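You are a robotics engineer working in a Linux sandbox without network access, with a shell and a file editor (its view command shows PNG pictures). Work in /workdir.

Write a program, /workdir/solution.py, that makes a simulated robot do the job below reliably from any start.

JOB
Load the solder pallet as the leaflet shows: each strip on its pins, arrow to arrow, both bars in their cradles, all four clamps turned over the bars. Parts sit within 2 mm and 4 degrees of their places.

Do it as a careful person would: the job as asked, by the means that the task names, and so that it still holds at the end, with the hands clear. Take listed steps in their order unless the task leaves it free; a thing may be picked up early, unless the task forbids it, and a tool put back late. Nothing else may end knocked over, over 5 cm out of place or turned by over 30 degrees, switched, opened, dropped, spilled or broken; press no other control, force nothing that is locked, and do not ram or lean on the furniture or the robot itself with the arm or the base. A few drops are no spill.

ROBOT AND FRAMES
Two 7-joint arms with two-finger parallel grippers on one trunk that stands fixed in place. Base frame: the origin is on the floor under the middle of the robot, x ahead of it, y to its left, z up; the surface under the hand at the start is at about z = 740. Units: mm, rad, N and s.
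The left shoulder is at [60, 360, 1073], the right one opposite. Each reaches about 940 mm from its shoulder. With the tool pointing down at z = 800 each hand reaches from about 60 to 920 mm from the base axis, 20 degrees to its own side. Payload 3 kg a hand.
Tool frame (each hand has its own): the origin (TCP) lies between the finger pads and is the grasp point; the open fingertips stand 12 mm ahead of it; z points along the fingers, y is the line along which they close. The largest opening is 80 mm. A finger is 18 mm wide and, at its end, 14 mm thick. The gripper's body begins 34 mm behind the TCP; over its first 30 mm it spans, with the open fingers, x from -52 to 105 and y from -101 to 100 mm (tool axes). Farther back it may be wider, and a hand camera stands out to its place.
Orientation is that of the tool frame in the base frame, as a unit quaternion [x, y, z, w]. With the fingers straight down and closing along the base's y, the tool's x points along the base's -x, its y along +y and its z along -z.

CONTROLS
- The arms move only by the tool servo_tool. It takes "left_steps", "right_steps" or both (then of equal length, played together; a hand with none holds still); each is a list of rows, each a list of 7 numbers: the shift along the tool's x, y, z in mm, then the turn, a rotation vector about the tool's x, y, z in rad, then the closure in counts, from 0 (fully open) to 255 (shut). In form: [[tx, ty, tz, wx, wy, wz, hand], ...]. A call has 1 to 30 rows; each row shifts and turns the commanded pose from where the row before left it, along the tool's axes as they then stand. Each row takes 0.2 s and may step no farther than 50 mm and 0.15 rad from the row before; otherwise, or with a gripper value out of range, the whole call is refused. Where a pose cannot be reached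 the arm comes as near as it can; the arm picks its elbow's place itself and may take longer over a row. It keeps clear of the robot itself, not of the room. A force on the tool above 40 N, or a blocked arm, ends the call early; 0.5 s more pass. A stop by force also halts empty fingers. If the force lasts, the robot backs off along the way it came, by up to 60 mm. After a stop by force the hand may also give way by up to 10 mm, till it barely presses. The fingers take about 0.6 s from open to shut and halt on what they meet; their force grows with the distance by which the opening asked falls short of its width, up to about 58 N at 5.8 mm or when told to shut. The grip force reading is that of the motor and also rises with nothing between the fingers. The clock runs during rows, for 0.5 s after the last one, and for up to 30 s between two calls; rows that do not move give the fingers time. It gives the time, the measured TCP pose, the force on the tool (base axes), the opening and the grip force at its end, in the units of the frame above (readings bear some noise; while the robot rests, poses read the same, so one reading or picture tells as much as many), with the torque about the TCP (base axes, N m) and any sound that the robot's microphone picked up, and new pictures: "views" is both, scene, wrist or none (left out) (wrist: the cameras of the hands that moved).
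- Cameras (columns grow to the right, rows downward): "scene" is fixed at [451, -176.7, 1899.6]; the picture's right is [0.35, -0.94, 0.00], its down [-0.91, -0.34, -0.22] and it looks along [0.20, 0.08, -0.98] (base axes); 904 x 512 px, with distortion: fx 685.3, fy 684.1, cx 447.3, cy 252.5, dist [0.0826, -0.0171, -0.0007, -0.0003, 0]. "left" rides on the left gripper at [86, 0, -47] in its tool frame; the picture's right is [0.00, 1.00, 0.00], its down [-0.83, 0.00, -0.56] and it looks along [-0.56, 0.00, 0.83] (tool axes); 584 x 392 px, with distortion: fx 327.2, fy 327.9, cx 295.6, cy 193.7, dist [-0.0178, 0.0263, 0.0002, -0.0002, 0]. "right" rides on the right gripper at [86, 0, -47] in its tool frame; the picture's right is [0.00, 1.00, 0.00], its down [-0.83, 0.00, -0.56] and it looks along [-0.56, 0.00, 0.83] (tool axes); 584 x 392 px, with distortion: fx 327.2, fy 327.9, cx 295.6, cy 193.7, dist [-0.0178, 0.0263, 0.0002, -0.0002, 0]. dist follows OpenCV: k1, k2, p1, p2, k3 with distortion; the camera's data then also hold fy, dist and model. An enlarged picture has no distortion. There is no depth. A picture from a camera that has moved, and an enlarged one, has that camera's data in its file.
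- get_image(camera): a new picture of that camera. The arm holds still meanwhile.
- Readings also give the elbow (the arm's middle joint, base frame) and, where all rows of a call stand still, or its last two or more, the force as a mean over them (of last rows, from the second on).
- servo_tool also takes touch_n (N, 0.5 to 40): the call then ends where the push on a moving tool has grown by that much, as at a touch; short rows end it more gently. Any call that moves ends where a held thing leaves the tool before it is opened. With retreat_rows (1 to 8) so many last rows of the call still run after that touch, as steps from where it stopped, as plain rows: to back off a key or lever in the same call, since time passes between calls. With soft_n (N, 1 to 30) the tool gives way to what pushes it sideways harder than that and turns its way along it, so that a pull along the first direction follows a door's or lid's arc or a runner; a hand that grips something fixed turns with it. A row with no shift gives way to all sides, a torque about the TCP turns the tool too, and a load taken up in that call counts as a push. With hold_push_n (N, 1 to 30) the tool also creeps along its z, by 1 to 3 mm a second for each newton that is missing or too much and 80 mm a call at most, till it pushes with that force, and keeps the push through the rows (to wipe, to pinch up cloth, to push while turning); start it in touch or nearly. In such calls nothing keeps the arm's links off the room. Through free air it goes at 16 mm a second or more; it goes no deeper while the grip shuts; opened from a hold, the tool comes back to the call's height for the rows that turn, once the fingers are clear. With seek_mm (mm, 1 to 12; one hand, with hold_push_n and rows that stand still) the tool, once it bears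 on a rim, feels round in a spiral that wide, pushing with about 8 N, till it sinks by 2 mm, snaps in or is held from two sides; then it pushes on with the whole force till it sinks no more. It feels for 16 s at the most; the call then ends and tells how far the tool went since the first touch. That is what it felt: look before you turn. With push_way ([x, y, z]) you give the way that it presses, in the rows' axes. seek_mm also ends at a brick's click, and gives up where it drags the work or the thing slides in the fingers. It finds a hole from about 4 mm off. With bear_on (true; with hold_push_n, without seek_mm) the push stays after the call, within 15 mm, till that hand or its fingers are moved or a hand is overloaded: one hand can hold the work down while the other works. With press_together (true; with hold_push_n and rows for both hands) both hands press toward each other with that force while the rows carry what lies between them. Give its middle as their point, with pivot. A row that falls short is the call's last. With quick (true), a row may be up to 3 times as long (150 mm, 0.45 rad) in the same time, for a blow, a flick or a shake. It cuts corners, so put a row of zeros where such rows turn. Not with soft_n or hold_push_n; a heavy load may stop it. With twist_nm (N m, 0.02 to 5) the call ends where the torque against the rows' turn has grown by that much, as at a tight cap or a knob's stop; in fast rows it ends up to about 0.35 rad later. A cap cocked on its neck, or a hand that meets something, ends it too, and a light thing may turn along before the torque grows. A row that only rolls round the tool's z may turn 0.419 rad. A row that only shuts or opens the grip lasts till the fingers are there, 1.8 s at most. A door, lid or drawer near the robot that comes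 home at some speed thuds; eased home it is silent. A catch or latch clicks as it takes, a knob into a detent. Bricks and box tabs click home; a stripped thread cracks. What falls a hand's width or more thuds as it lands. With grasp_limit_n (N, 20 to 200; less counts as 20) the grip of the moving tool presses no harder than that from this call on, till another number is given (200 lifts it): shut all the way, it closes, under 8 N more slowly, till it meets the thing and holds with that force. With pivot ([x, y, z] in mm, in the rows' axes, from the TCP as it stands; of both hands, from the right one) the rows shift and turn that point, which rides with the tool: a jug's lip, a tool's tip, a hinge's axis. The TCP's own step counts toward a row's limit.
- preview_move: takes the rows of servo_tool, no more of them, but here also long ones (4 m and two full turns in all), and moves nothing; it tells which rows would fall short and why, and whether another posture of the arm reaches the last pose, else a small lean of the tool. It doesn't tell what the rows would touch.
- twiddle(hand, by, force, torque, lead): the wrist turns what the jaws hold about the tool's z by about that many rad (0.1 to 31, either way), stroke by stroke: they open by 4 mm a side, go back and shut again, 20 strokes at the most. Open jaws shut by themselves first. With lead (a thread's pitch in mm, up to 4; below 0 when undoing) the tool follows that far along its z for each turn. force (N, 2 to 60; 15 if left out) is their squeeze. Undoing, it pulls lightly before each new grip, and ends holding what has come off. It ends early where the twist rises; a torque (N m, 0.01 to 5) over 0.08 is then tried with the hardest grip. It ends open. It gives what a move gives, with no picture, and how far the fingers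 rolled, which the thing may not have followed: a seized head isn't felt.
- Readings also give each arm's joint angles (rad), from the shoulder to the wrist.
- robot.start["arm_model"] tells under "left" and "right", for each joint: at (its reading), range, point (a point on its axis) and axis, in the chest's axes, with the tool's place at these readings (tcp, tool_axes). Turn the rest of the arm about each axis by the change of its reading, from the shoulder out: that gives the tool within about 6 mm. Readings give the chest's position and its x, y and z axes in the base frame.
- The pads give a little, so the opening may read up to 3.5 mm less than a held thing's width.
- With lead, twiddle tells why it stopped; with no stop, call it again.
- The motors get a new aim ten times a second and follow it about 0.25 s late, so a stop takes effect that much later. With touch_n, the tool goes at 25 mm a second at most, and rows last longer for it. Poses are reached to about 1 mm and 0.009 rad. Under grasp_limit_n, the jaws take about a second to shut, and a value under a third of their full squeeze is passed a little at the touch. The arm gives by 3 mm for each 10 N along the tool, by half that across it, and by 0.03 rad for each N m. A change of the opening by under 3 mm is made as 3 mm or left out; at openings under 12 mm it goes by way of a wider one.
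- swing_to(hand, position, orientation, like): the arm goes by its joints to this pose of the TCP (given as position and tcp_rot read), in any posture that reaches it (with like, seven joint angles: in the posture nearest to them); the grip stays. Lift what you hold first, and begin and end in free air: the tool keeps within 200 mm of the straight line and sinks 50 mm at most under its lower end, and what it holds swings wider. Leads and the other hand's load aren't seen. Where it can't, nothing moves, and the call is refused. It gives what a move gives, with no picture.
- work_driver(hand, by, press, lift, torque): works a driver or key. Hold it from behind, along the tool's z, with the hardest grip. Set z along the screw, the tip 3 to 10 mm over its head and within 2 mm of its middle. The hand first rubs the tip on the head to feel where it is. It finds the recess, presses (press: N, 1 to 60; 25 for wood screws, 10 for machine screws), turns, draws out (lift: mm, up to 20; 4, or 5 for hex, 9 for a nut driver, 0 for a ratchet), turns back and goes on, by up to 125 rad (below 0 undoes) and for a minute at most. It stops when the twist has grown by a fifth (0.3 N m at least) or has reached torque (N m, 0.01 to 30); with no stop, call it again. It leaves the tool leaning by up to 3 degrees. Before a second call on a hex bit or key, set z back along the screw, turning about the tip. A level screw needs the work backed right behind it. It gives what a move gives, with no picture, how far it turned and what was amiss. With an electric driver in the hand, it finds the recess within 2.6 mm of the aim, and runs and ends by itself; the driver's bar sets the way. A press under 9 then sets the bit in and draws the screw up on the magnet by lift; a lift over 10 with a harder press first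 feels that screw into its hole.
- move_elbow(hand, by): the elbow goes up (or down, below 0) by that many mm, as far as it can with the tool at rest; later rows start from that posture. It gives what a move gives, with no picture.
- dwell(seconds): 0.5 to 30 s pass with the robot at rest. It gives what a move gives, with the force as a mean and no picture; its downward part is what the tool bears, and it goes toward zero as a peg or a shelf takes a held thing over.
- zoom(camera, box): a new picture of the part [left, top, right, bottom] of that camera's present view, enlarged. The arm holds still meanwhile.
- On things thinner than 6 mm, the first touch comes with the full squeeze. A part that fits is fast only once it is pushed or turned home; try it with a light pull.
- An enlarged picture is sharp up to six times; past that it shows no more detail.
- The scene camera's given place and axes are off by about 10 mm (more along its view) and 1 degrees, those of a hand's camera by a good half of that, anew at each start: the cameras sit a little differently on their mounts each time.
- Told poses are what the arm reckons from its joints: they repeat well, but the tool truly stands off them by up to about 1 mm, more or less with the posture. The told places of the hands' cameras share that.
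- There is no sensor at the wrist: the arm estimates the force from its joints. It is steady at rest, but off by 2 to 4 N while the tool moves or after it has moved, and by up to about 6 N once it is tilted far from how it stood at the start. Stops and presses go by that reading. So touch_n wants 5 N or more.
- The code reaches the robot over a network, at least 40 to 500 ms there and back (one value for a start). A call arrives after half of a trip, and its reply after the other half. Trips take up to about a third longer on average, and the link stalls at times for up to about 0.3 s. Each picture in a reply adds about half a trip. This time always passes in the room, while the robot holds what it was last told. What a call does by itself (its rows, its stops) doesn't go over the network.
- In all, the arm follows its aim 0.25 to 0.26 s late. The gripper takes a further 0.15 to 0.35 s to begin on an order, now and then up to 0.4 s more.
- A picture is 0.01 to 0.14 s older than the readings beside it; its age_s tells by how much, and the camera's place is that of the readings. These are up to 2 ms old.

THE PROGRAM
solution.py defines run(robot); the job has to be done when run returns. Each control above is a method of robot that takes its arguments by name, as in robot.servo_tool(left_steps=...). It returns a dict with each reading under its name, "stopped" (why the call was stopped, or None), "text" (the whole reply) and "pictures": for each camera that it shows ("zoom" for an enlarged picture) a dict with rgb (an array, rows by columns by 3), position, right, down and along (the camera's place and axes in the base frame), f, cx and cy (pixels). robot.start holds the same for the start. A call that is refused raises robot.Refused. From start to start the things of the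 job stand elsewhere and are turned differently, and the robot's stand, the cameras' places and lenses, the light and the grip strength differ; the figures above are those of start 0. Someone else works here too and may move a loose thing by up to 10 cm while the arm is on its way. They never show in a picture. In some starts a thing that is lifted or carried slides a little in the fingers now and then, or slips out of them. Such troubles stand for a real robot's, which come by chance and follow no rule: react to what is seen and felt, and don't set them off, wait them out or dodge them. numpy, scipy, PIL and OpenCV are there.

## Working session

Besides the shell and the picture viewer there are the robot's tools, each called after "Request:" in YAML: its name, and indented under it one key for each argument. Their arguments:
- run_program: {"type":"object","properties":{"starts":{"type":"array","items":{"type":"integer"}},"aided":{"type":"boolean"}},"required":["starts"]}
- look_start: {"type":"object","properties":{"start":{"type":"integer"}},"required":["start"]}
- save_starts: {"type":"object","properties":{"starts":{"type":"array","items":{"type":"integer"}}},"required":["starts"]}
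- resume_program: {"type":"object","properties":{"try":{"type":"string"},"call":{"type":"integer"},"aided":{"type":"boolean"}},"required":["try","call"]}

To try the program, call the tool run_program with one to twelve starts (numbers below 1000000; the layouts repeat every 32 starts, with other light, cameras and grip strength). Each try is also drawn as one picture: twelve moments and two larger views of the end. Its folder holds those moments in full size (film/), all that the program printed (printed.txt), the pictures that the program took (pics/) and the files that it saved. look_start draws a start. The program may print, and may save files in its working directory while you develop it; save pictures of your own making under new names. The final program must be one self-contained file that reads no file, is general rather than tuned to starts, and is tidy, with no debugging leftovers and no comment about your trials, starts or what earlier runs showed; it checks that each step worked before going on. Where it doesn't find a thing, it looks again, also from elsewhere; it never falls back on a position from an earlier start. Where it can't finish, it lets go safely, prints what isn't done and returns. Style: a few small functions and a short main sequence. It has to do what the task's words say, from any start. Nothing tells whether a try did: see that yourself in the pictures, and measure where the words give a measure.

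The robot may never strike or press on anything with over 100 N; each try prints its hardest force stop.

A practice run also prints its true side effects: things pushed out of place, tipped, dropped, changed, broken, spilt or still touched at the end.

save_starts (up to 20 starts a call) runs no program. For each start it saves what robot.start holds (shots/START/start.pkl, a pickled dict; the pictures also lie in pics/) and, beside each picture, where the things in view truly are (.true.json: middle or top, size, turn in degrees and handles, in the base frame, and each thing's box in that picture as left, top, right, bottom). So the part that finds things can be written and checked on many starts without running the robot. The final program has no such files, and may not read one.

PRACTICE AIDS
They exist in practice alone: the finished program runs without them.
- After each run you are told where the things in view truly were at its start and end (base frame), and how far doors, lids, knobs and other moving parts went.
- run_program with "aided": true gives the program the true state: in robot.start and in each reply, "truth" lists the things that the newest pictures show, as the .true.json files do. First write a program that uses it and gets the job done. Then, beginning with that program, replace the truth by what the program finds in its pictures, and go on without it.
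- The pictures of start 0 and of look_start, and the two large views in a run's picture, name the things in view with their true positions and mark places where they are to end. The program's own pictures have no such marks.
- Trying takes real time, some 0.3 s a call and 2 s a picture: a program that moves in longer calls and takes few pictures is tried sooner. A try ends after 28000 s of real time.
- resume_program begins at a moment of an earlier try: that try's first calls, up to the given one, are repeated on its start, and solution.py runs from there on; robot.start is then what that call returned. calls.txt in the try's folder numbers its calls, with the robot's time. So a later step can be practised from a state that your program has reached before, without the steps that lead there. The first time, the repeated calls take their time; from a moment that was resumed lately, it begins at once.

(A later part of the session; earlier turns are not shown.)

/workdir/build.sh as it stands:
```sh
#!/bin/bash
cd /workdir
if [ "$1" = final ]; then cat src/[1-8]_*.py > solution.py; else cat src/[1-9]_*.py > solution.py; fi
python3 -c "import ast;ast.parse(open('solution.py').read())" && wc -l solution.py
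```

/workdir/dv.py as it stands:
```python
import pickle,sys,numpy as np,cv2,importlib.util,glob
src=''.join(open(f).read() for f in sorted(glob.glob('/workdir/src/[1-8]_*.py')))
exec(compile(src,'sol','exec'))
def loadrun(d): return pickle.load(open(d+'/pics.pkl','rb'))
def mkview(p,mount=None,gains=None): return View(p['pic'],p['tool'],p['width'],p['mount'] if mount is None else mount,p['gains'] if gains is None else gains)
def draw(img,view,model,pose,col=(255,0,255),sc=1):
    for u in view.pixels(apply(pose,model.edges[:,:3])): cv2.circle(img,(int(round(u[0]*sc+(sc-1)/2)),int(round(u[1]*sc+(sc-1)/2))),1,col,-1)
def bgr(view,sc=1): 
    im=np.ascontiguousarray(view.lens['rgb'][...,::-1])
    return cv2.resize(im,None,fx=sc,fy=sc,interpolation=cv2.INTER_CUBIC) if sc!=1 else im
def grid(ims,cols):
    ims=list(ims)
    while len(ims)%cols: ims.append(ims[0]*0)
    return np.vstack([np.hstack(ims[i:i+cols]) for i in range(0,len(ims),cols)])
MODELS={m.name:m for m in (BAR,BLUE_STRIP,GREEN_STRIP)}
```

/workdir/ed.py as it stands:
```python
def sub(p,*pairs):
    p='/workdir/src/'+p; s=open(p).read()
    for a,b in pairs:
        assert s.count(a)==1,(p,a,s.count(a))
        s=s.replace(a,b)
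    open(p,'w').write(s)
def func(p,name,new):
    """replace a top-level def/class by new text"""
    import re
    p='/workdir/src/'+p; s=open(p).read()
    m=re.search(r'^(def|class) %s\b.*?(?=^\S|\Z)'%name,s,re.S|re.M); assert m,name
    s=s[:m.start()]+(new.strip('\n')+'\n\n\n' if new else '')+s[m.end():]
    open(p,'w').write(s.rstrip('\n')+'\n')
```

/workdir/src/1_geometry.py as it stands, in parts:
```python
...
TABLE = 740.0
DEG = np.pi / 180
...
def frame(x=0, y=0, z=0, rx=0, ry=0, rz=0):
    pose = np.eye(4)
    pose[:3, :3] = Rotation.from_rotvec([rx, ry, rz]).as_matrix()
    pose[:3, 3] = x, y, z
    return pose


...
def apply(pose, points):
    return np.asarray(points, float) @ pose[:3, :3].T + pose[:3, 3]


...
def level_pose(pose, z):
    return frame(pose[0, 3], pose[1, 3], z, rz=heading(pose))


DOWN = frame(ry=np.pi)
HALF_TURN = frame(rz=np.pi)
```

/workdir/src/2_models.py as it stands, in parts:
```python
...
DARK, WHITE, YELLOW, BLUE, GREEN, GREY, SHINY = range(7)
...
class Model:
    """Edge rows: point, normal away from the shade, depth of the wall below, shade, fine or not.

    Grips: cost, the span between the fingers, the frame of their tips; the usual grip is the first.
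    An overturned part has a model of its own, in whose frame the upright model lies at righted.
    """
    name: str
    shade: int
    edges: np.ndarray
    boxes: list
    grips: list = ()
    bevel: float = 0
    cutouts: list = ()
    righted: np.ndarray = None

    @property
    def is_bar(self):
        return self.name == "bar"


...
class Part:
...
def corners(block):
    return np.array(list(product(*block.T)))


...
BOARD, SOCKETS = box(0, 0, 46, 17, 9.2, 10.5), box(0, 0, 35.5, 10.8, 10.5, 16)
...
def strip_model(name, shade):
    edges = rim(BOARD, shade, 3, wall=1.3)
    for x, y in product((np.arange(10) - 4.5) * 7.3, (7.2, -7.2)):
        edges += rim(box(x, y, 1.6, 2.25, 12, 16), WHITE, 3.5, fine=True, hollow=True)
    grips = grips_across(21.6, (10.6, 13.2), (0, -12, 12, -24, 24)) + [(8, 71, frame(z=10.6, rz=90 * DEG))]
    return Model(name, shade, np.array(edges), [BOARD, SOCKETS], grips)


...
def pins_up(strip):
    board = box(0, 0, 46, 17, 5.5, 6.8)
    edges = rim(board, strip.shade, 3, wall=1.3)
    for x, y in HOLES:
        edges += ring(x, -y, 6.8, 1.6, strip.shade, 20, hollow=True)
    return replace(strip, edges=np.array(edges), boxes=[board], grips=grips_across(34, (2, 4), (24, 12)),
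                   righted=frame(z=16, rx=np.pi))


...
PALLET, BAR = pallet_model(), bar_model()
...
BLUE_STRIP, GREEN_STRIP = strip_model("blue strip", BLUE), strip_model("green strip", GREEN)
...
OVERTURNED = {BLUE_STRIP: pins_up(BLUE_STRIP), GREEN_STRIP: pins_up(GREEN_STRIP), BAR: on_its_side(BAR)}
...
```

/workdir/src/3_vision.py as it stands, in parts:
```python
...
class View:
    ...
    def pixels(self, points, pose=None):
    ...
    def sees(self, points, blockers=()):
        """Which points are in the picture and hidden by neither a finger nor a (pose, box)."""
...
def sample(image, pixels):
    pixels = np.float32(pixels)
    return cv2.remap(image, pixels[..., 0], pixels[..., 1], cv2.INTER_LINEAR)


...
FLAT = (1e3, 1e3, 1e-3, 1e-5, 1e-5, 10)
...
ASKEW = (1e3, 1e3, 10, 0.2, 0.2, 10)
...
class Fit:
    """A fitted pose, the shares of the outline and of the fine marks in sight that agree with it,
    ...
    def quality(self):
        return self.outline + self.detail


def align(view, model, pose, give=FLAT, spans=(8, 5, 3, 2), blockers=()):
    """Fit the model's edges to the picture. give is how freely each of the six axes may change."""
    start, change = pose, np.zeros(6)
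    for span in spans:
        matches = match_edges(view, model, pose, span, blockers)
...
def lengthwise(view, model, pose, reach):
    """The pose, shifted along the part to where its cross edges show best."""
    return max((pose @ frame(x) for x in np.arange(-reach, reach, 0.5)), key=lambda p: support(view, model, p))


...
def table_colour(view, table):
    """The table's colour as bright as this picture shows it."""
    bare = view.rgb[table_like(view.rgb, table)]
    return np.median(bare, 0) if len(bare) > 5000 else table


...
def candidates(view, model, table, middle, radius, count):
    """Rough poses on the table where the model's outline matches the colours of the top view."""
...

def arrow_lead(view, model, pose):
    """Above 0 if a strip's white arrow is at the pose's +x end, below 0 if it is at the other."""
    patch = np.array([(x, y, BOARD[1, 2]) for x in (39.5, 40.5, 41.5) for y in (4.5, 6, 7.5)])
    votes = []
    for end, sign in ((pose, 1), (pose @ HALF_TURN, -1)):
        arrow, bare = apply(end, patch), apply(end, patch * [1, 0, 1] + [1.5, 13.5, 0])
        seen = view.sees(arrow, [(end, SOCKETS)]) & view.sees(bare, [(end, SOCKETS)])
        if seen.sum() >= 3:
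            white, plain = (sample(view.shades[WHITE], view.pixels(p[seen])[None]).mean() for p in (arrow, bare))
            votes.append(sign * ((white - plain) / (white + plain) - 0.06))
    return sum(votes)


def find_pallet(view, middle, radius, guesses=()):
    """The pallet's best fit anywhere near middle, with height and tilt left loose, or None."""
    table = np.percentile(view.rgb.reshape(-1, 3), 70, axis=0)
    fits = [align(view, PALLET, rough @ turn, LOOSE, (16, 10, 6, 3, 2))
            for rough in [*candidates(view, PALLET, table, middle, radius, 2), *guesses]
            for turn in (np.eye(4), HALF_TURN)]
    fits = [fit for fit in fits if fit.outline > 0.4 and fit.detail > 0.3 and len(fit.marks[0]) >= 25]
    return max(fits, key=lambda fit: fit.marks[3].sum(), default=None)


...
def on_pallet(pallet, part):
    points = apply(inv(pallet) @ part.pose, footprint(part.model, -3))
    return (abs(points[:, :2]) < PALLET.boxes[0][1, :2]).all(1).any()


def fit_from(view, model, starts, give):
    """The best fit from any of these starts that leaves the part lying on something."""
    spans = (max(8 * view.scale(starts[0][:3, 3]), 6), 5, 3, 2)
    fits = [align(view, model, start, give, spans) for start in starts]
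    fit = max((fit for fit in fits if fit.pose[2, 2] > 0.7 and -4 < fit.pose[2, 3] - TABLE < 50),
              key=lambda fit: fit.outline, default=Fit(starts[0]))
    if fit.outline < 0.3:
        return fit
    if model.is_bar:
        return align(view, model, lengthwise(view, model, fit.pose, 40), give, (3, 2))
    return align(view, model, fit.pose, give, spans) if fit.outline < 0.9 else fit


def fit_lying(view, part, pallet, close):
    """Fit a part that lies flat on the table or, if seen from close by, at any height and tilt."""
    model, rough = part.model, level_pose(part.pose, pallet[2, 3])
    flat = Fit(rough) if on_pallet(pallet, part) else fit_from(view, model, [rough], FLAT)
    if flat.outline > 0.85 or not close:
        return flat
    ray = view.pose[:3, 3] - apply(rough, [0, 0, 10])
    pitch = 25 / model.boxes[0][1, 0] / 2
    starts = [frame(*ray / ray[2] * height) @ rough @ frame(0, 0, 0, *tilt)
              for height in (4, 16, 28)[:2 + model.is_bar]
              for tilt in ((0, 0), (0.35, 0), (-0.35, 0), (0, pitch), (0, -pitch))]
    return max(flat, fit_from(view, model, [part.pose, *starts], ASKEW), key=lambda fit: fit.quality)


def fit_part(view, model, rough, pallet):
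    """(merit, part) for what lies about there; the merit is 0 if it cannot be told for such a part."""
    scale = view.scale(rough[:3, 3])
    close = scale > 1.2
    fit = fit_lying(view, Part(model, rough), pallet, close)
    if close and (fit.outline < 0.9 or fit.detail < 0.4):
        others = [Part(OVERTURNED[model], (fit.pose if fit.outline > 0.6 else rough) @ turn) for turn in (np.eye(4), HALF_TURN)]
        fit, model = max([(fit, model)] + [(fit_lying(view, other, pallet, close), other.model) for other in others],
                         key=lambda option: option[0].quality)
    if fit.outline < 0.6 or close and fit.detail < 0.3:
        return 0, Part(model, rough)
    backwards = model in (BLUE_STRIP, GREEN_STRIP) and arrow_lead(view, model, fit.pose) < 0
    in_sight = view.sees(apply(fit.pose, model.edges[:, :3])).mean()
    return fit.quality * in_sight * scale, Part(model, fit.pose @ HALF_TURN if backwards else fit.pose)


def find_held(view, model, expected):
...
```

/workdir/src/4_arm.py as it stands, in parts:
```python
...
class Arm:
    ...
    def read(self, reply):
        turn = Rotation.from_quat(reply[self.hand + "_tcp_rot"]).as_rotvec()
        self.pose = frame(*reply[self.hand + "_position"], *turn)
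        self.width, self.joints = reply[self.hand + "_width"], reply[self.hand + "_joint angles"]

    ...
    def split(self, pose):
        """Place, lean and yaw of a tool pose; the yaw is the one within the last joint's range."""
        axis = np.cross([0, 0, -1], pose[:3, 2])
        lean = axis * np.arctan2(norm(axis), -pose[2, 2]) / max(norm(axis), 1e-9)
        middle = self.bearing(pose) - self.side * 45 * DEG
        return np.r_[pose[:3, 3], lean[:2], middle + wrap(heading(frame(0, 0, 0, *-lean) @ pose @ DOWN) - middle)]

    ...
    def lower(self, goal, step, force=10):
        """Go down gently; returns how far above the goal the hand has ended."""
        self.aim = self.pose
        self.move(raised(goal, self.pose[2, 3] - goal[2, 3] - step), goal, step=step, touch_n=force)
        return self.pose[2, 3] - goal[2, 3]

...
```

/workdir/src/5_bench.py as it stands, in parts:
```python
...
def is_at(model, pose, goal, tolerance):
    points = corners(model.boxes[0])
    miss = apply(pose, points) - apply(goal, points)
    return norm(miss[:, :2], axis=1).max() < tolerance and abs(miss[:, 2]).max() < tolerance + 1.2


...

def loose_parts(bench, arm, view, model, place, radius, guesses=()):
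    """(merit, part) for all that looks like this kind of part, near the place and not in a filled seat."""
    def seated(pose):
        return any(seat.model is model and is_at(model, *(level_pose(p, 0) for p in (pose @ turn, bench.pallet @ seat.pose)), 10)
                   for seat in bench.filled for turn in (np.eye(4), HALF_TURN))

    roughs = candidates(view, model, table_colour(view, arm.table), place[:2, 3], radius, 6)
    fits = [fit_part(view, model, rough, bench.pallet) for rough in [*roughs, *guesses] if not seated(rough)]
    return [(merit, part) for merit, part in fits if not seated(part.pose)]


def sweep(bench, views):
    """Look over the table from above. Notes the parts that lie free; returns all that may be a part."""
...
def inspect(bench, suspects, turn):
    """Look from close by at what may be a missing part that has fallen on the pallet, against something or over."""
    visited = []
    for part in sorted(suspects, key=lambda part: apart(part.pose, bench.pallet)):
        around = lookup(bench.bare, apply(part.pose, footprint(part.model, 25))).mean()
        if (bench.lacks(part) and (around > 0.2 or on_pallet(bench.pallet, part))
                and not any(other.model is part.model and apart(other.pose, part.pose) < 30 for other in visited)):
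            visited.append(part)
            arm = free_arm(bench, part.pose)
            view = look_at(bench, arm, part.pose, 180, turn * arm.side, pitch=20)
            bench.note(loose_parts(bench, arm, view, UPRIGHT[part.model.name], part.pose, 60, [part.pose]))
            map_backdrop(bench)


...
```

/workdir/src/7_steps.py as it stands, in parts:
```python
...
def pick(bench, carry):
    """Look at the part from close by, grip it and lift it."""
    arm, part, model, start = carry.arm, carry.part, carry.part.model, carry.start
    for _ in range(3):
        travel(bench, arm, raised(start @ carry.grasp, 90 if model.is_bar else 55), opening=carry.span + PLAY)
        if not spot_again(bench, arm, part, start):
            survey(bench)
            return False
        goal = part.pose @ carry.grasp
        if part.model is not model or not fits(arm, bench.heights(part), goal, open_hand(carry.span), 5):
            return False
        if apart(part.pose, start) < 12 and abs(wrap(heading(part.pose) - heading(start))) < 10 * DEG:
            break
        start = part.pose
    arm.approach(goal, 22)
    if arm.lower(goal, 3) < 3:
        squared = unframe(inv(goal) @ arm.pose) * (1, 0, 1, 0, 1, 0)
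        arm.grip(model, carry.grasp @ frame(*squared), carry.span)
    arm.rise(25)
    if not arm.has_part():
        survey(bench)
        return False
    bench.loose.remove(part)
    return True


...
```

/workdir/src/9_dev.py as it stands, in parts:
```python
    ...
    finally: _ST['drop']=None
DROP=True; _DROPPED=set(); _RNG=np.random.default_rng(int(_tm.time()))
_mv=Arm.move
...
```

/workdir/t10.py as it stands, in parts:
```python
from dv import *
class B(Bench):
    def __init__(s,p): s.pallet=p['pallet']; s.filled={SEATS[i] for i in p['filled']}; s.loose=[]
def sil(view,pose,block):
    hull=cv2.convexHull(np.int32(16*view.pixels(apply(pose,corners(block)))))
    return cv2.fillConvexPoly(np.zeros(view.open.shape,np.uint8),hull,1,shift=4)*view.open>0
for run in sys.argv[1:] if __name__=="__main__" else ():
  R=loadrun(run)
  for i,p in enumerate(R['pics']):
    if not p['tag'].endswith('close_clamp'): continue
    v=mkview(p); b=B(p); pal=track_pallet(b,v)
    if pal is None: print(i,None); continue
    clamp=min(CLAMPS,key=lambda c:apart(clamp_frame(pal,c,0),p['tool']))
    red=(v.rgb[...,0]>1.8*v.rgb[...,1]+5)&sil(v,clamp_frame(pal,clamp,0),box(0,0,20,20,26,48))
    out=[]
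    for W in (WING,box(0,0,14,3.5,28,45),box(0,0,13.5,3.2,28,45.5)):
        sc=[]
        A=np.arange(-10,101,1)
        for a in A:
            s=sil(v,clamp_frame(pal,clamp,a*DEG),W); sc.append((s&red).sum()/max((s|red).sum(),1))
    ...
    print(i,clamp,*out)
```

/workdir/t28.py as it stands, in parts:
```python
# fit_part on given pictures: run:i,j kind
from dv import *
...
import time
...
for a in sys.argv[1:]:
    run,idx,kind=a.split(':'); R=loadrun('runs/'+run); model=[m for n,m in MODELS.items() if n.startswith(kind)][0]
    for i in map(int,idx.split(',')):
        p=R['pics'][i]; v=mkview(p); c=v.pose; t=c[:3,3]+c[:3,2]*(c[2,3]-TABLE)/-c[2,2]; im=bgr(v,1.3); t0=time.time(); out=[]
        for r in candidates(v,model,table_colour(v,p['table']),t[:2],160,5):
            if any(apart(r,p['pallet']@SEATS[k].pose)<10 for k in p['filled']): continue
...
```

View /workdir/pics/t6.png

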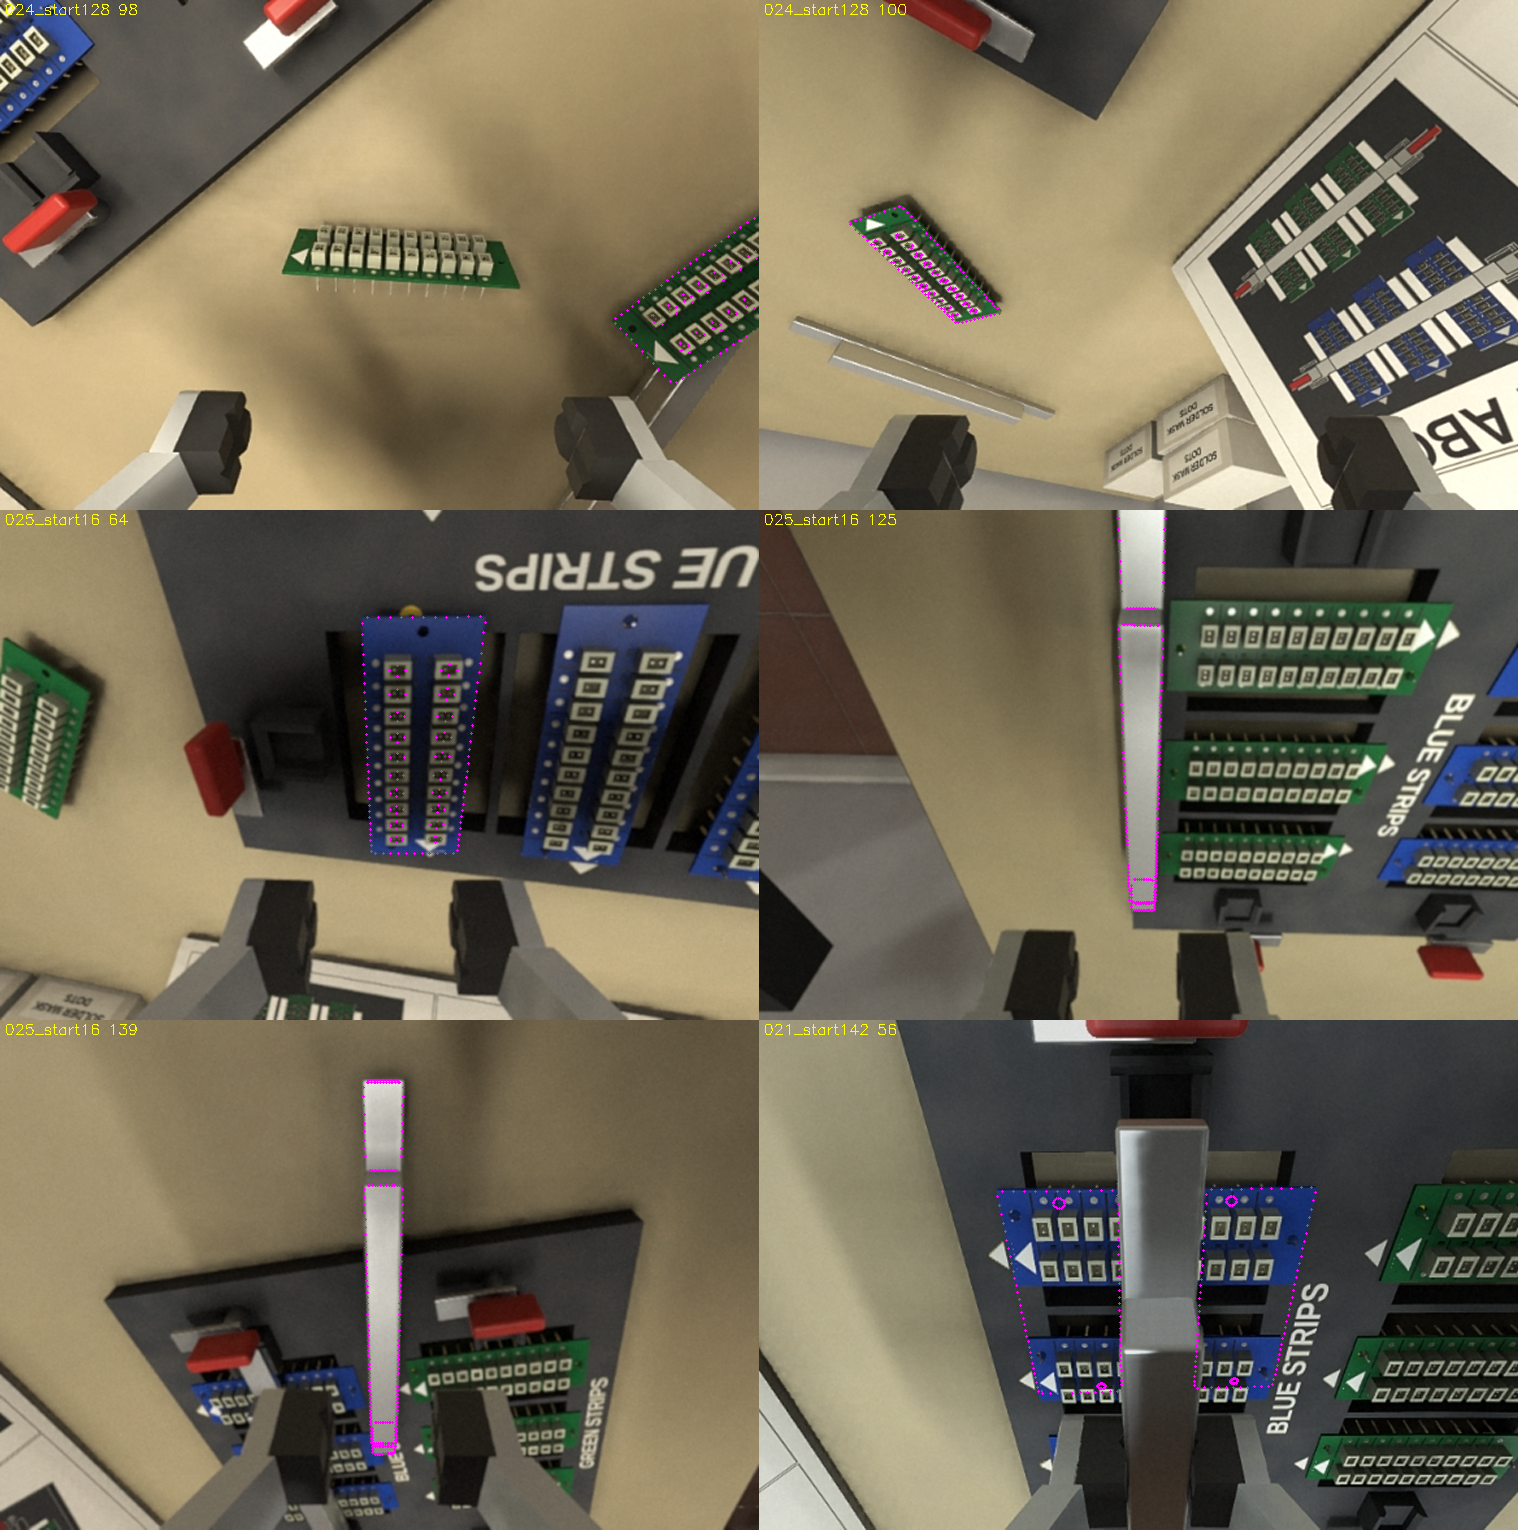

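```bash
cd /workdir && sed -i "s#p='/workdir/src/'+p;#p='/workdir/src/'+p.replace('src/','');#" ed.py && python3 - <<'EOF'
from ed import *
f='src/3_vision.py'
func(f,'arrow_lead','''def arrow_lead(view, pose):
    """Above 0 if a strip's white arrow is at the pose's +x end, below 0 if it is at the other."""
    patch = np.array([(x, y, BOARD[1, 2]) for x in (39.5, 40.5, 41.5) for y in (4.5, 6, 7.5)])
    lead = 0
    for end, sign in ((pose, 1), (pose @ HALF_TURN, -1)):
        arrow, bare = apply(end, patch), apply(end, patch * [1, 0, 1] + [1.5, 13.5, 0])
        sockets = [(end, SOCKETS + [[-1.5, -1, 0], [1.5, 1, 0.5]])]
        seen = view.sees(arrow, sockets) & view.sees(bare, sockets)
        if seen.sum() >= 3:
            white, plain = (sample(view.shades[WHITE], view.pixels(p[seen])[None]).mean() for p in (arrow, bare))
            lead += sign * (white - plain - 30)
    return lead
''')
func(f,'fit_from','''def fit_from(view, model, starts, give):
    """The best fit from any of these starts that leaves the part lying on something."""
    spans = (max(8 * view.scale(starts[0][:3, 3]), 6), 5, 3, 2)
    fits = [align(view, model, start, give, spans) for start in starts]
    steepest = (max(model.rolls) + 12) * DEG
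    fit = max((fit for fit in fits if fit.pose[2, 2] > np.cos(steepest) and -4 < fit.pose[2, 3] - TABLE < 50),
              key=lambda fit: fit.quality, default=Fit(starts[0]))
    if fit.outline < 0.3:
        return fit
    if model.is_bar:
        return align(view, model, lengthwise(view, model, fit.pose, 40), give, (3, 2))
    return align(view, model, fit.pose, give, spans) if fit.outline < 0.9 else fit
''')
func(f,'fit_lying','''def fit_flat(view, part, pallet):
    rough = level_pose(part.pose, pallet[2, 3])
    return Fit(rough) if on_pallet(pallet, part) else fit_from(view, part.model, [rough], FLAT)


def fit_askew(view, part, pallet):
    """Fit a part that may lie on something or lean against it."""
    model, rough = part.model, level_pose(part.pose, pallet[2, 3])
    ray = view.pose[:3, 3] - apply(rough, [0, 0, 10])
    pitch = 12 / model.boxes[0][1, 0]
    tilts = [(0, 0), (0, pitch), (0, -pitch)] + [(side * roll * DEG, 0) for roll in model.rolls for side in (1, -1)]
    starts = [frame(*ray / ray[2] * height) @ rough @ frame(0, 0, 10, *tilt) @ frame(z=-10)
              for height in (4, 16, 28)[:2 + model.is_bar] for tilt in tilts]
    return fit_from(view, model, [part.pose, *starts], ASKEW)
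''')
func(f,'fit_part','''def fit_part(view, model, rough, pallet):
    """(merit, part) for what lies about there; the merit is 0 if it cannot be told for such a part."""
    scale = view.scale(rough[:3, 3])
    close = scale > 1.2
    postures = [Part(model, rough)] + [Part(OVERTURNED[model], rough @ turn) for turn in EITHER_WAY if close]
    for method in (fit_flat, fit_askew) if close else (fit_flat,):
        fit, posture = max(((method(view, part, pallet), part.model) for part in postures),
                           key=lambda option: option[0].quality)
        if fit.outline > 0.92 and fit.detail > (0.4 if model.is_bar else 0.8):
            break
    if fit.outline < 0.6 or close and (fit.outline < 0.78 or fit.detail < 0.4):
        return 0, Part(model, rough)
    backwards = posture in (BLUE_STRIP, GREEN_STRIP) and arrow_lead(view, fit.pose) < 0
    in_sight = view.sees(apply(fit.pose, posture.edges[:, :3])).mean()
    return fit.quality * in_sight * scale, Part(posture, fit.pose @ HALF_TURN if backwards else fit.pose)
''')
sub(f,("""            for rough in [*candidates(view, PALLET, table, middle, radius, 2), *guesses]
            for turn in (np.eye(4), HALF_TURN)]""","""            for rough in [*candidates(view, PALLET, table, middle, radius, 2), *guesses] for turn in EITHER_WAY]"""))
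sub('src/1_geometry.py',("HALF_TURN = frame(rz=np.pi)\n","HALF_TURN = frame(rz=np.pi)\nEITHER_WAY = (np.eye(4), HALF_TURN)\n"))
sub('src/2_models.py',("    bevel: float = 0\n","    rolls: tuple = (20,)\n    bevel: float = 0\n"),
 ("    An overturned part has","    Rolls: the angles about its length, in degrees, at which it may lean.\n    An overturned part has"),
 ("[BOARD, SOCKETS], grips)","[BOARD, SOCKETS], grips, rolls=(20, 45, 66))"),
 ("                   righted=frame(z=16, rx=np.pi))","                   rolls=(20,), righted=frame(z=16, rx=np.pi))"))
f='src/5_bench.py'
func(f,'loose_parts','''def loose_parts(bench, arm, view, model, place, radius, guesses=()):
    """(merit, part) for all that looks like this kind of part, near the place and not in a filled seat."""
    seats = [level_pose(bench.pallet @ seat.pose @ turn, 0)
             for seat in bench.filled if seat.model is model for turn in EITHER_WAY]

    def seated(pose):
        return any(is_at(model, level_pose(pose, 0), seat, 10) for seat in seats)

    roughs = candidates(view, model, table_colour(view, arm.table), place[:2, 3], radius, 6)
    fits = [fit_part(view, model, rough, bench.pallet) for rough in [*roughs, *guesses] if not seated(rough)]
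    return [(merit, part) for merit, part in fits if not seated(part.pose)]
''')
sub(f,("UPRIGHT[part.model.name], part.pose, 60, [part.pose]","UPRIGHT[part.model.name], part.pose, 130, [part.pose]"))
EOF
python3 t28.py 025_start15:86,87:gr 025_start15:120,121,122,123,124,133,134,135,145:ba; python3 t28.py 024_start128:98,100:gr 025_start16:64:bl 025_start16:125,139:ba 021_start142:56:bl;  grep -n "pic \|noted" runs/024_start128/log.txt | cut -c1-100 | tail -42 | tr '\n' ' ' | sed 's/  */ /g'
```

```text
025_start15 86 UP m4.38 o1.00 d1.00 (549.1 -134.5 z0.2 h-16 t3) 1.4s
025_start15 87 UP m4.13 o1.00 d1.00 (549.1 -134.5 z0.2 h-16 t3) 1.3s
025_start15 120 OVER m1.63 o1.00 d0.95 (681.2 -250.5 z7.6 h61 t8) 2.4s
025_start15 121 OVER m2.43 o1.00 d0.95 (684.6 -245.8 z0.1 h60 t7) - 5.5s
025_start15 122 OVER m2.47 o1.00 d0.95 (684.4 -246.0 z1.0 h60 t7) 2.4s
025_start15 123 OVER m2.41 o0.84 d0.63 (704.4 -213.5 z5.2 h61 t6) 2.4s
025_start15 124 OVER m2.92 o1.00 d1.00 (683.8 -247.9 z2.5 h61 t9) 2.6s
025_start15 133 OVER m1.59 o1.00 d0.95 (681.0 -250.3 z8.4 h61 t8) 2.6s
025_start15 134 - 0.2s
025_start15 135 - 0.2s
025_start15 145 OVER m1.66 o1.00 d0.95 (680.8 -250.3 z8.5 h61 t8) 2.5s
024_start128 98 UP m1.57 o1.00 d1.00 (579.5 193.3 z10.0 h4 t44) 1.8s
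024_start128 100 UP m2.31 o1.00 d0.99 (801.0 -395.3 z-0.0 h142 t0) - - 4.0s
025_start16 64 - UP m4.06 o1.00 d1.00 (676.8 -227.2 z6.9 h-3 t12) - 6.2s
025_start16 125 UP m2.61 o0.99 d0.89 (499.7 -173.0 z9.9 h90 t1) 2.4s
025_start16 139 UP m2.71 o0.99 d0.80 (607.6 -273.6 z9.6 h79 t2) 2.3s
021_start142 56 - - 4.8s
960: pic 148 962: pic 149 964: pic 150 966: pic 151 967: noted missing green strip 972: pic 152 973: noted missing green strip 978: pic 153 979: noted missing green strip 982: pic 154 983: noted missing green strip 990: pic 155 993: pic 156 1006: pic 157 1021: pic 158 1023: pic 159 1027: pic 160 1029: pic 161 1030: noted bar[659.5 238.7 739.4 h27.3 t0.0] bar[835.6 -524.7 739.4 h170.4 t0.0] missing green 1035: pic 162 1036: noted missing green strip 1038: pic 163 1039: noted missing green strip 1043: pic 164 1044: noted missing green strip 1047: pic 165 1049: pic 166 1051: pic 167 1053: pic 168 1055: pic 169 1057: pic 170 1061: pic 171 1063: pic 172 1065: pic 173 1067: pic 174 1069: pic 175 1071: pic 176 1072: noted missing green strip 1077: pic 177 1078: noted missing green strip 1082: pic 178 1083: noted missing green strip 
```

```bash
cd /workdir && python3 - <<'EOF'
s=open('t28.py').read()
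s=s.replace("run,idx,kind=a.split(':');","run,idx,kind,*g=a.split(':'); g=[frame(*q[:2],TABLE,rz=q[2]*DEG) for q in (list(map(float,x.split(','))) for x in g)];")
s=s.replace("for r in candidates(v,model,table_colour(v,p['table']),t[:2],160,5):","for r in candidates(v,model,table_colour(v,p['table']),t[:2],160,5)+g:")
open('t28.py','w').write(s)
EOF
sed -n '/def sweep/,/^def inspect/p' src/5_bench.py >/dev/null; python3 t28.py 025_start15:123:ba 024_start128:98,152,162,177:gr:686,92,150 024_start128:153:gr:686,92,150
```

```text
025_start15 123 OVER m2.41 o0.84 d0.63 (704.4 -213.5 z5.2 h61 t6) 2.4s
024_start128 98 UP m1.57 o1.00 d1.00 (579.5 193.3 z10.0 h4 t44) UP m3.29 o1.00 d0.94 (691.0 97.8 z13.6 h-41 t72) 4.0s
024_start128 152 UP m1.54 o1.00 d1.00 (579.4 193.5 z9.8 h3 t44) UP m3.31 o1.00 d0.99 (690.9 98.0 z13.5 h-41 t72) 4.0s
024_start128 162 - 0.1s
024_start128 177 UP m1.56 o1.00 d1.00 (579.6 193.1 z9.7 h3 t44) UP m3.35 o1.00 d0.96 (691.0 97.5 z13.4 h-41 t72) 4.1s
024_start128 153 - 0.1s
```

View /workdir/pics/t6.png

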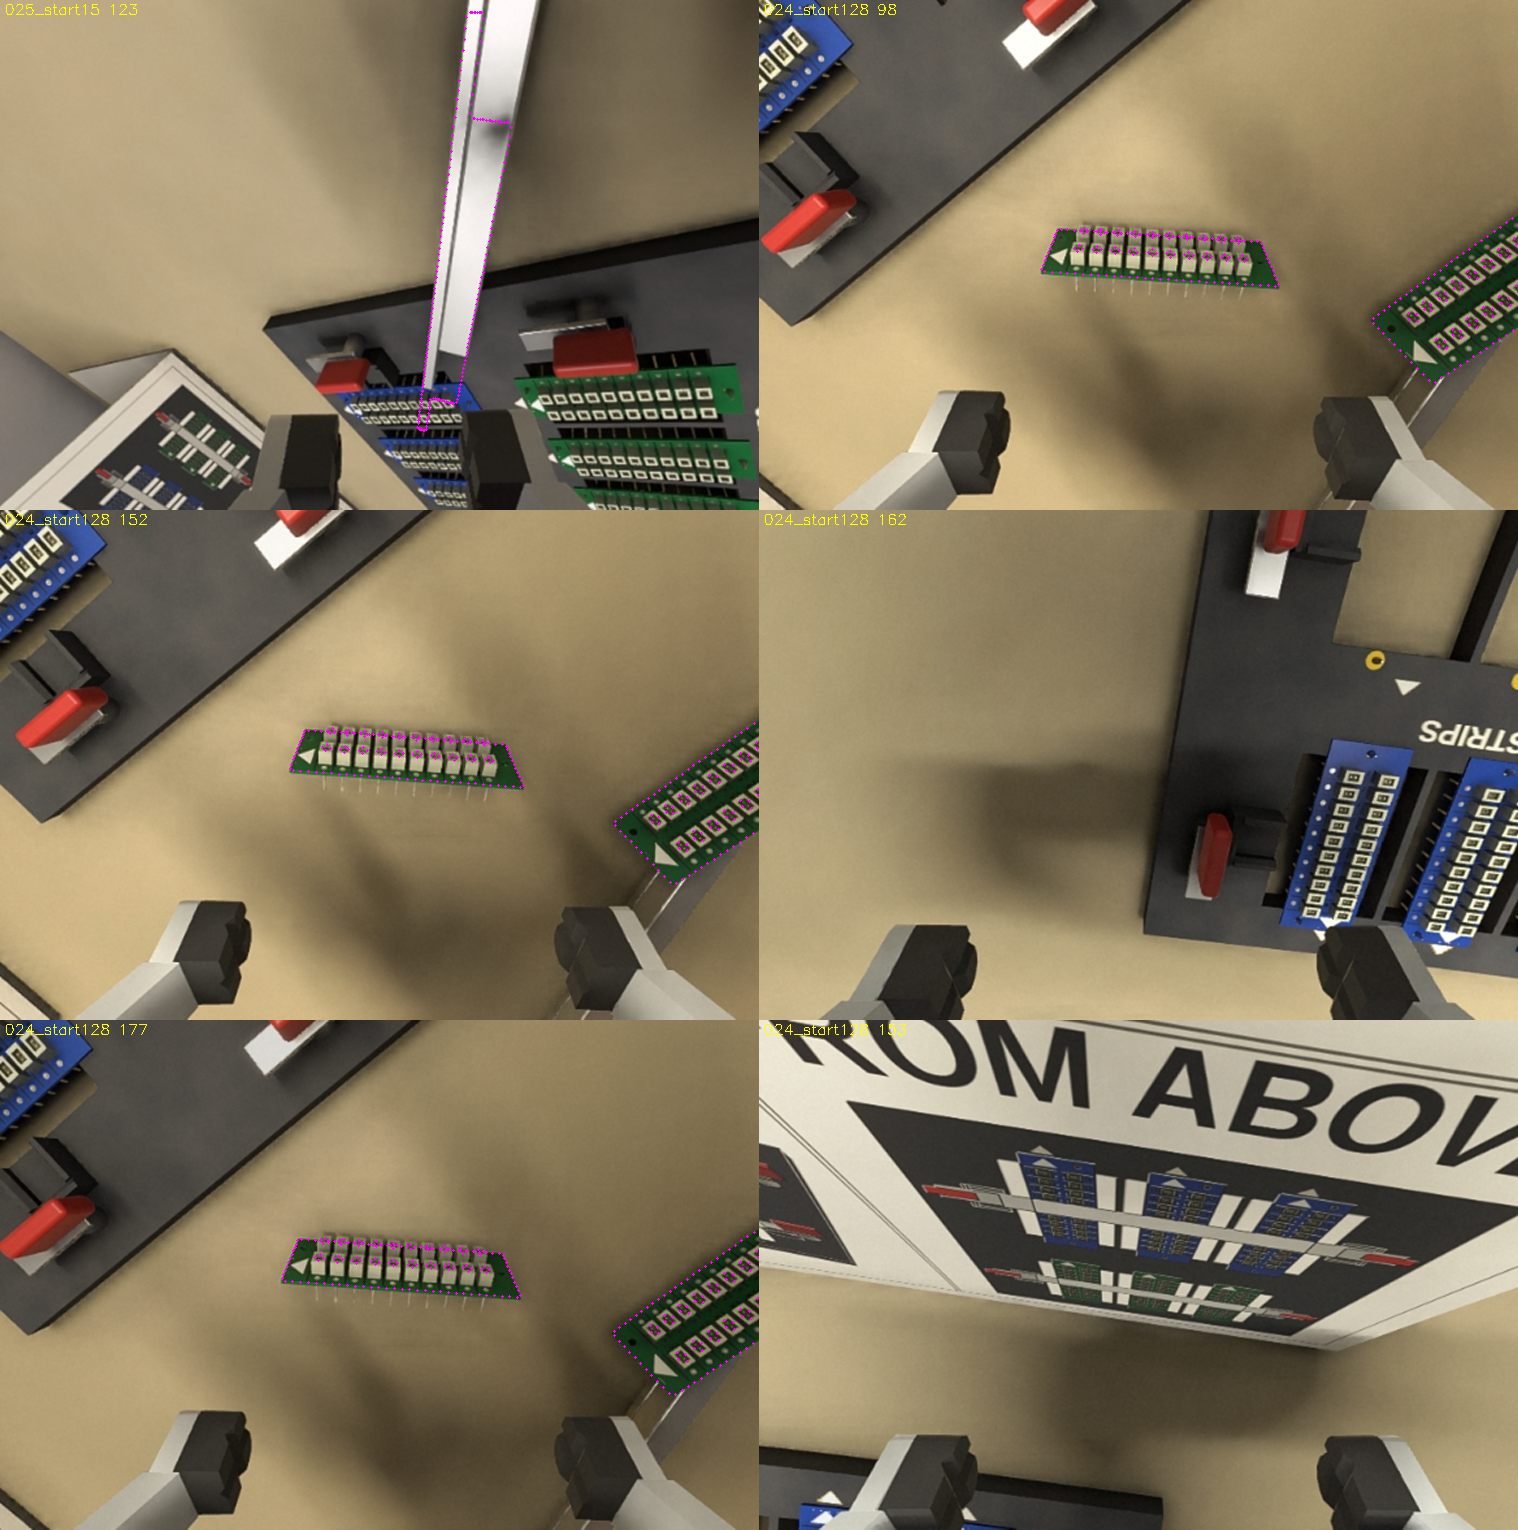

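```bash
cd /workdir && python3 - <<'EOF'
from ed import *
f='3_vision.py'
sub(f,('''        return self.outline + self.detail
''','''        return self.outline + self.detail

    @property
    def rank(self):
        """For choosing among fits. The outline counts most, as clutter can pass for fine marks."""
        return self.outline ** 4 * (0.5 + self.detail)
'''),
("              key=lambda fit: fit.quality, default=Fit(starts[0]))","              key=lambda fit: fit.rank, default=Fit(starts[0]))"),
("""        return align(view, model, lengthwise(view, model, fit.pose, 40), give, (3, 2))
""","""        starts = [lengthwise(view, model, fit.pose @ frame(x), 10) for x in range(-60, 61, 20)]
        return max((align(view, model, start, give, (3, 2)) for start in starts), key=lambda fit: fit.rank)
"""),
("key=lambda option: option[0].quality)","key=lambda option: option[0].rank)"),
("return fit.quality * in_sight * scale,","return fit.rank * in_sight * scale,"))
EOF
python3 t28.py 025_start15:86,87:gr 025_start15:120,121,122,123,124,133,134,135,145:ba 024_start128:98:gr:686,92,150 025_start16:64:bl 025_start16:125,139:ba; cat t22.py | head -30
```

```text
025_start15 86 UP m3.29 o1.00 d1.00 (549.1 -134.5 z0.2 h-16 t3) 1.4s
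025_start15 87 UP m3.10 o1.00 d1.00 (549.1 -134.5 z0.2 h-16 t3) 1.4s
025_start15 120 OVER m1.21 o1.00 d0.95 (681.2 -250.5 z7.6 h61 t8) 3.3s
025_start15 121 OVER m1.81 o1.00 d0.95 (684.6 -245.8 z0.1 h60 t7) - 7.1s
025_start15 122 OVER m1.84 o1.00 d0.95 (684.4 -246.0 z1.0 h60 t7) 2.9s
025_start15 123 OVER m1.88 o1.00 d0.95 (685.9 -245.7 z0.9 h61 t7) 3.0s
025_start15 124 OVER m2.19 o1.00 d1.00 (683.8 -247.9 z2.5 h61 t9) 3.3s
025_start15 133 OVER m1.19 o1.00 d0.95 (681.0 -250.3 z8.4 h61 t8) 3.3s
025_start15 134 - 0.2s
025_start15 135 - 0.2s
025_start15 145 OVER m1.24 o1.00 d0.95 (680.8 -250.3 z8.5 h61 t8) 3.4s
024_start128 98 UP m1.18 o1.00 d1.00 (579.5 193.3 z10.0 h4 t44) UP m2.45 o1.00 d0.94 (691.0 97.8 z13.6 h-41 t72) 4.0s
025_start16 64 - UP m3.05 o1.00 d1.00 (676.8 -227.2 z6.9 h-3 t12) - 6.6s
025_start16 125 UP m1.87 o0.99 d0.89 (499.7 -173.0 z9.9 h90 t1) 3.3s
025_start16 139 UP m1.87 o0.99 d0.80 (607.6 -273.6 z9.6 h79 t2) 2.7s
# first survey of each run against the layout's truth
from dv import *
from t10 import B
from util_dev import truth
import time
for run in sys.argv[1:]:
    R=loadrun(run); T=truth(int(run.split('start')[1])%32); t0=time.time(); good={}; bad=[]
    for i,p in enumerate(R['pics']):
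        if 'load' in p['tag']: break
        if not p['tag'].endswith('survey/look_at'): continue
        v=mkview(p); bn=B(p); c=v.pose; t=c[:3,3]+c[:3,2]*(c[2,3]-TABLE)/-c[2,2]
        class A: table=p['table']
        for m in MODELS.values():
            for sc,q in loose_parts(bn,A,v,m,frame(*t),380):
                if not sc or not lies_free(v,q,p['table']): continue
                q=q.pose
                d,k=min((norm(q[:2,3]-x['centre'][:2]),k) for k,x in enumerate(T) if m.name.split()[0] in x['name'].split())
                if d<6: good[k]=max(good.get(k,(0,)),(round(sc,2),round(d,1),m.name[:2]))
                else: bad.append((i,m.name[:3],round(sc,2),int(d)))
    print(run[5:],len(good),' '.join('%s:%.2f/%.1f'%(g[2],g[0],g[1]) for g in good.values()),'BAD',*['%d:%s/%.2f/%d'%b for b in bad],'%.0fs'%(time.time()-t0))
```

```bash
cd /workdir && python3 - <<'EOF'
from ed import *
sub('3_vision.py',("""    return fit_from(view, model, [part.pose, *starts], ASKEW)
""","""    fit = fit_from(view, model, [part.pose, *starts], ASKEW)
    sunk = max(pallet[2, 3] - apply(fit.pose, corners(model.boxes[0]))[:, 2].min(), 0)
    return replace(fit, pose=frame(*ray / ray[2] * sunk) @ fit.pose)
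"""),("""lean against it.\"\"\"""","""lean against it, but cannot reach into the table.\"\"\""""))
sub('7_steps.py',("    if arm.lower(goal, 3) < 3:\n        squared","    if arm.lower(goal, 3) < (9 if model.is_bar else 3):\n        squared"))
EOF
python3 t28.py 025_start15:120,121,122,123,124,133:ba; sed -i "s/endswith('survey\/look_at')/endswith(('survey\/look_at','sweep\/look_at'))/" t22.py; python3 t22.py runs/019_start129 runs/019_start136 runs/025_start15 | cut -c1-250;  sed -i 's/^TOSS=.*/TOSS={6:(80,130,None),7:(70,125,None)}/; s/^DROP=True/DROP=False/' src/9_dev.py && ./build.sh; grep -n "bar.*Carry\|Carry.*bar" runs/025_start16/log.txt | head -2; grep -n -A3 "Carry.*bar" runs/025_start16/log.txt | head -5 | cut -c1-80
```

```text
025_start15 120 OVER m1.21 o0.98 d0.00 (681.0 -249.1 z10.0 h61 t8) 3.2s
025_start15 121 OVER m1.60 o0.94 d0.00 (681.6 -252.5 z12.2 h60 t7) - 6.8s
025_start15 122 OVER m1.78 o0.81 d0.30 (681.0 -254.0 z12.6 h60 t7) 2.9s
025_start15 123 OVER m1.83 o0.91 d0.10 (680.9 -253.5 z12.3 h61 t7) 2.8s
025_start15 124 OVER m2.12 o0.88 d0.19 (678.1 -257.0 z13.3 h61 t9) 3.1s
025_start15 133 OVER m1.19 o1.00 d0.00 (680.8 -249.3 z10.0 h61 t8) 3.1s
019_start129 8 ba:0.97/0.6 bl:0.32/3.1 bl:0.94/0.8 bl:1.16/1.1 gr:0.48/1.4 gr:0.15/2.7 ba:0.96/1.2 gr:0.58/0.4 BAD 12s
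019_start136 8 ba:0.95/0.4 bl:0.37/2.4 bl:0.99/0.6 gr:0.33/2.0 ba:0.76/2.2 bl:0.33/3.8 gr:0.25/4.3 gr:0.21/3.0 BAD 10s
025_start15 8 ba:0.97/2.2 bl:1.11/0.9 bl:0.81/2.3 gr:0.16/4.5 gr:0.59/0.5 gr:0.92/1.1 ba:1.05/1.5 bl:0.18/3.0 BAD 11s
1505 solution.py
979:  <plan Carry(right bar[607.7 106.4 740.0 h92.1 t0.0] [-36.0 0.0 18.0 h0.0 t0.0] w14 c0.0 None) 0.0s
980:  >pick  Carry(right bar[607.7 106.4 740.0 h92.1 t0.0] [-36.0 0.0 18.0 h0.0 t0.0] w14 c0.0 None)
979:  <plan Carry(right bar[607.7 106.4 740.0 h92.1 t0.0] [-36.0 0.0 18.0 h0.0 t
980:  >pick  Carry(right bar[607.7 106.4 740.0 h92.1 t0.0] [-36.0 0.0 18.0 h0.0 
981-    .368 r [607.8 70.7 846.9 h92.3 t0.3] w 22.40 F [0.3, 0.0, 3.0] j [0.2, 0
982-      pic 113
983-    <spot_again True 0.6s
```

```bash
cd /workdir && python3 - <<'EOF'
from ed import *
sub('3_vision.py',("""    sunk = max(pallet[2, 3] - apply(fit.pose, corners(model.boxes[0]))[:, 2].min(), 0)
""","""    ends = apply(fit.pose, corners(model.boxes[0]) * [1, 0, 1])
    sunk = max(pallet[2, 3] - ends[:, 2].min(), 0)
"""))
EOF
python3 t28.py 025_start15:120,121,122,123,124,133:ba; ./build.sh
```

```text
025_start15 120 OVER m1.21 o1.00 d0.35 (681.1 -249.7 z8.9 h61 t8) 3.0s
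025_start15 121 OVER m1.60 o0.95 d0.00 (681.6 -252.3 z11.9 h60 t7) - 6.8s
025_start15 122 OVER m1.78 o0.82 d0.25 (681.1 -253.7 z12.2 h60 t7) 2.9s
025_start15 123 OVER m1.83 o0.91 d0.00 (681.0 -253.2 z12.0 h61 t7) 3.0s
025_start15 124 OVER m2.12 o0.88 d0.10 (678.5 -256.2 z12.4 h61 t9) 3.2s
025_start15 133 OVER m1.19 o1.00 d0.95 (680.9 -250.0 z8.9 h61 t8) 3.3s
1506 solution.py
```

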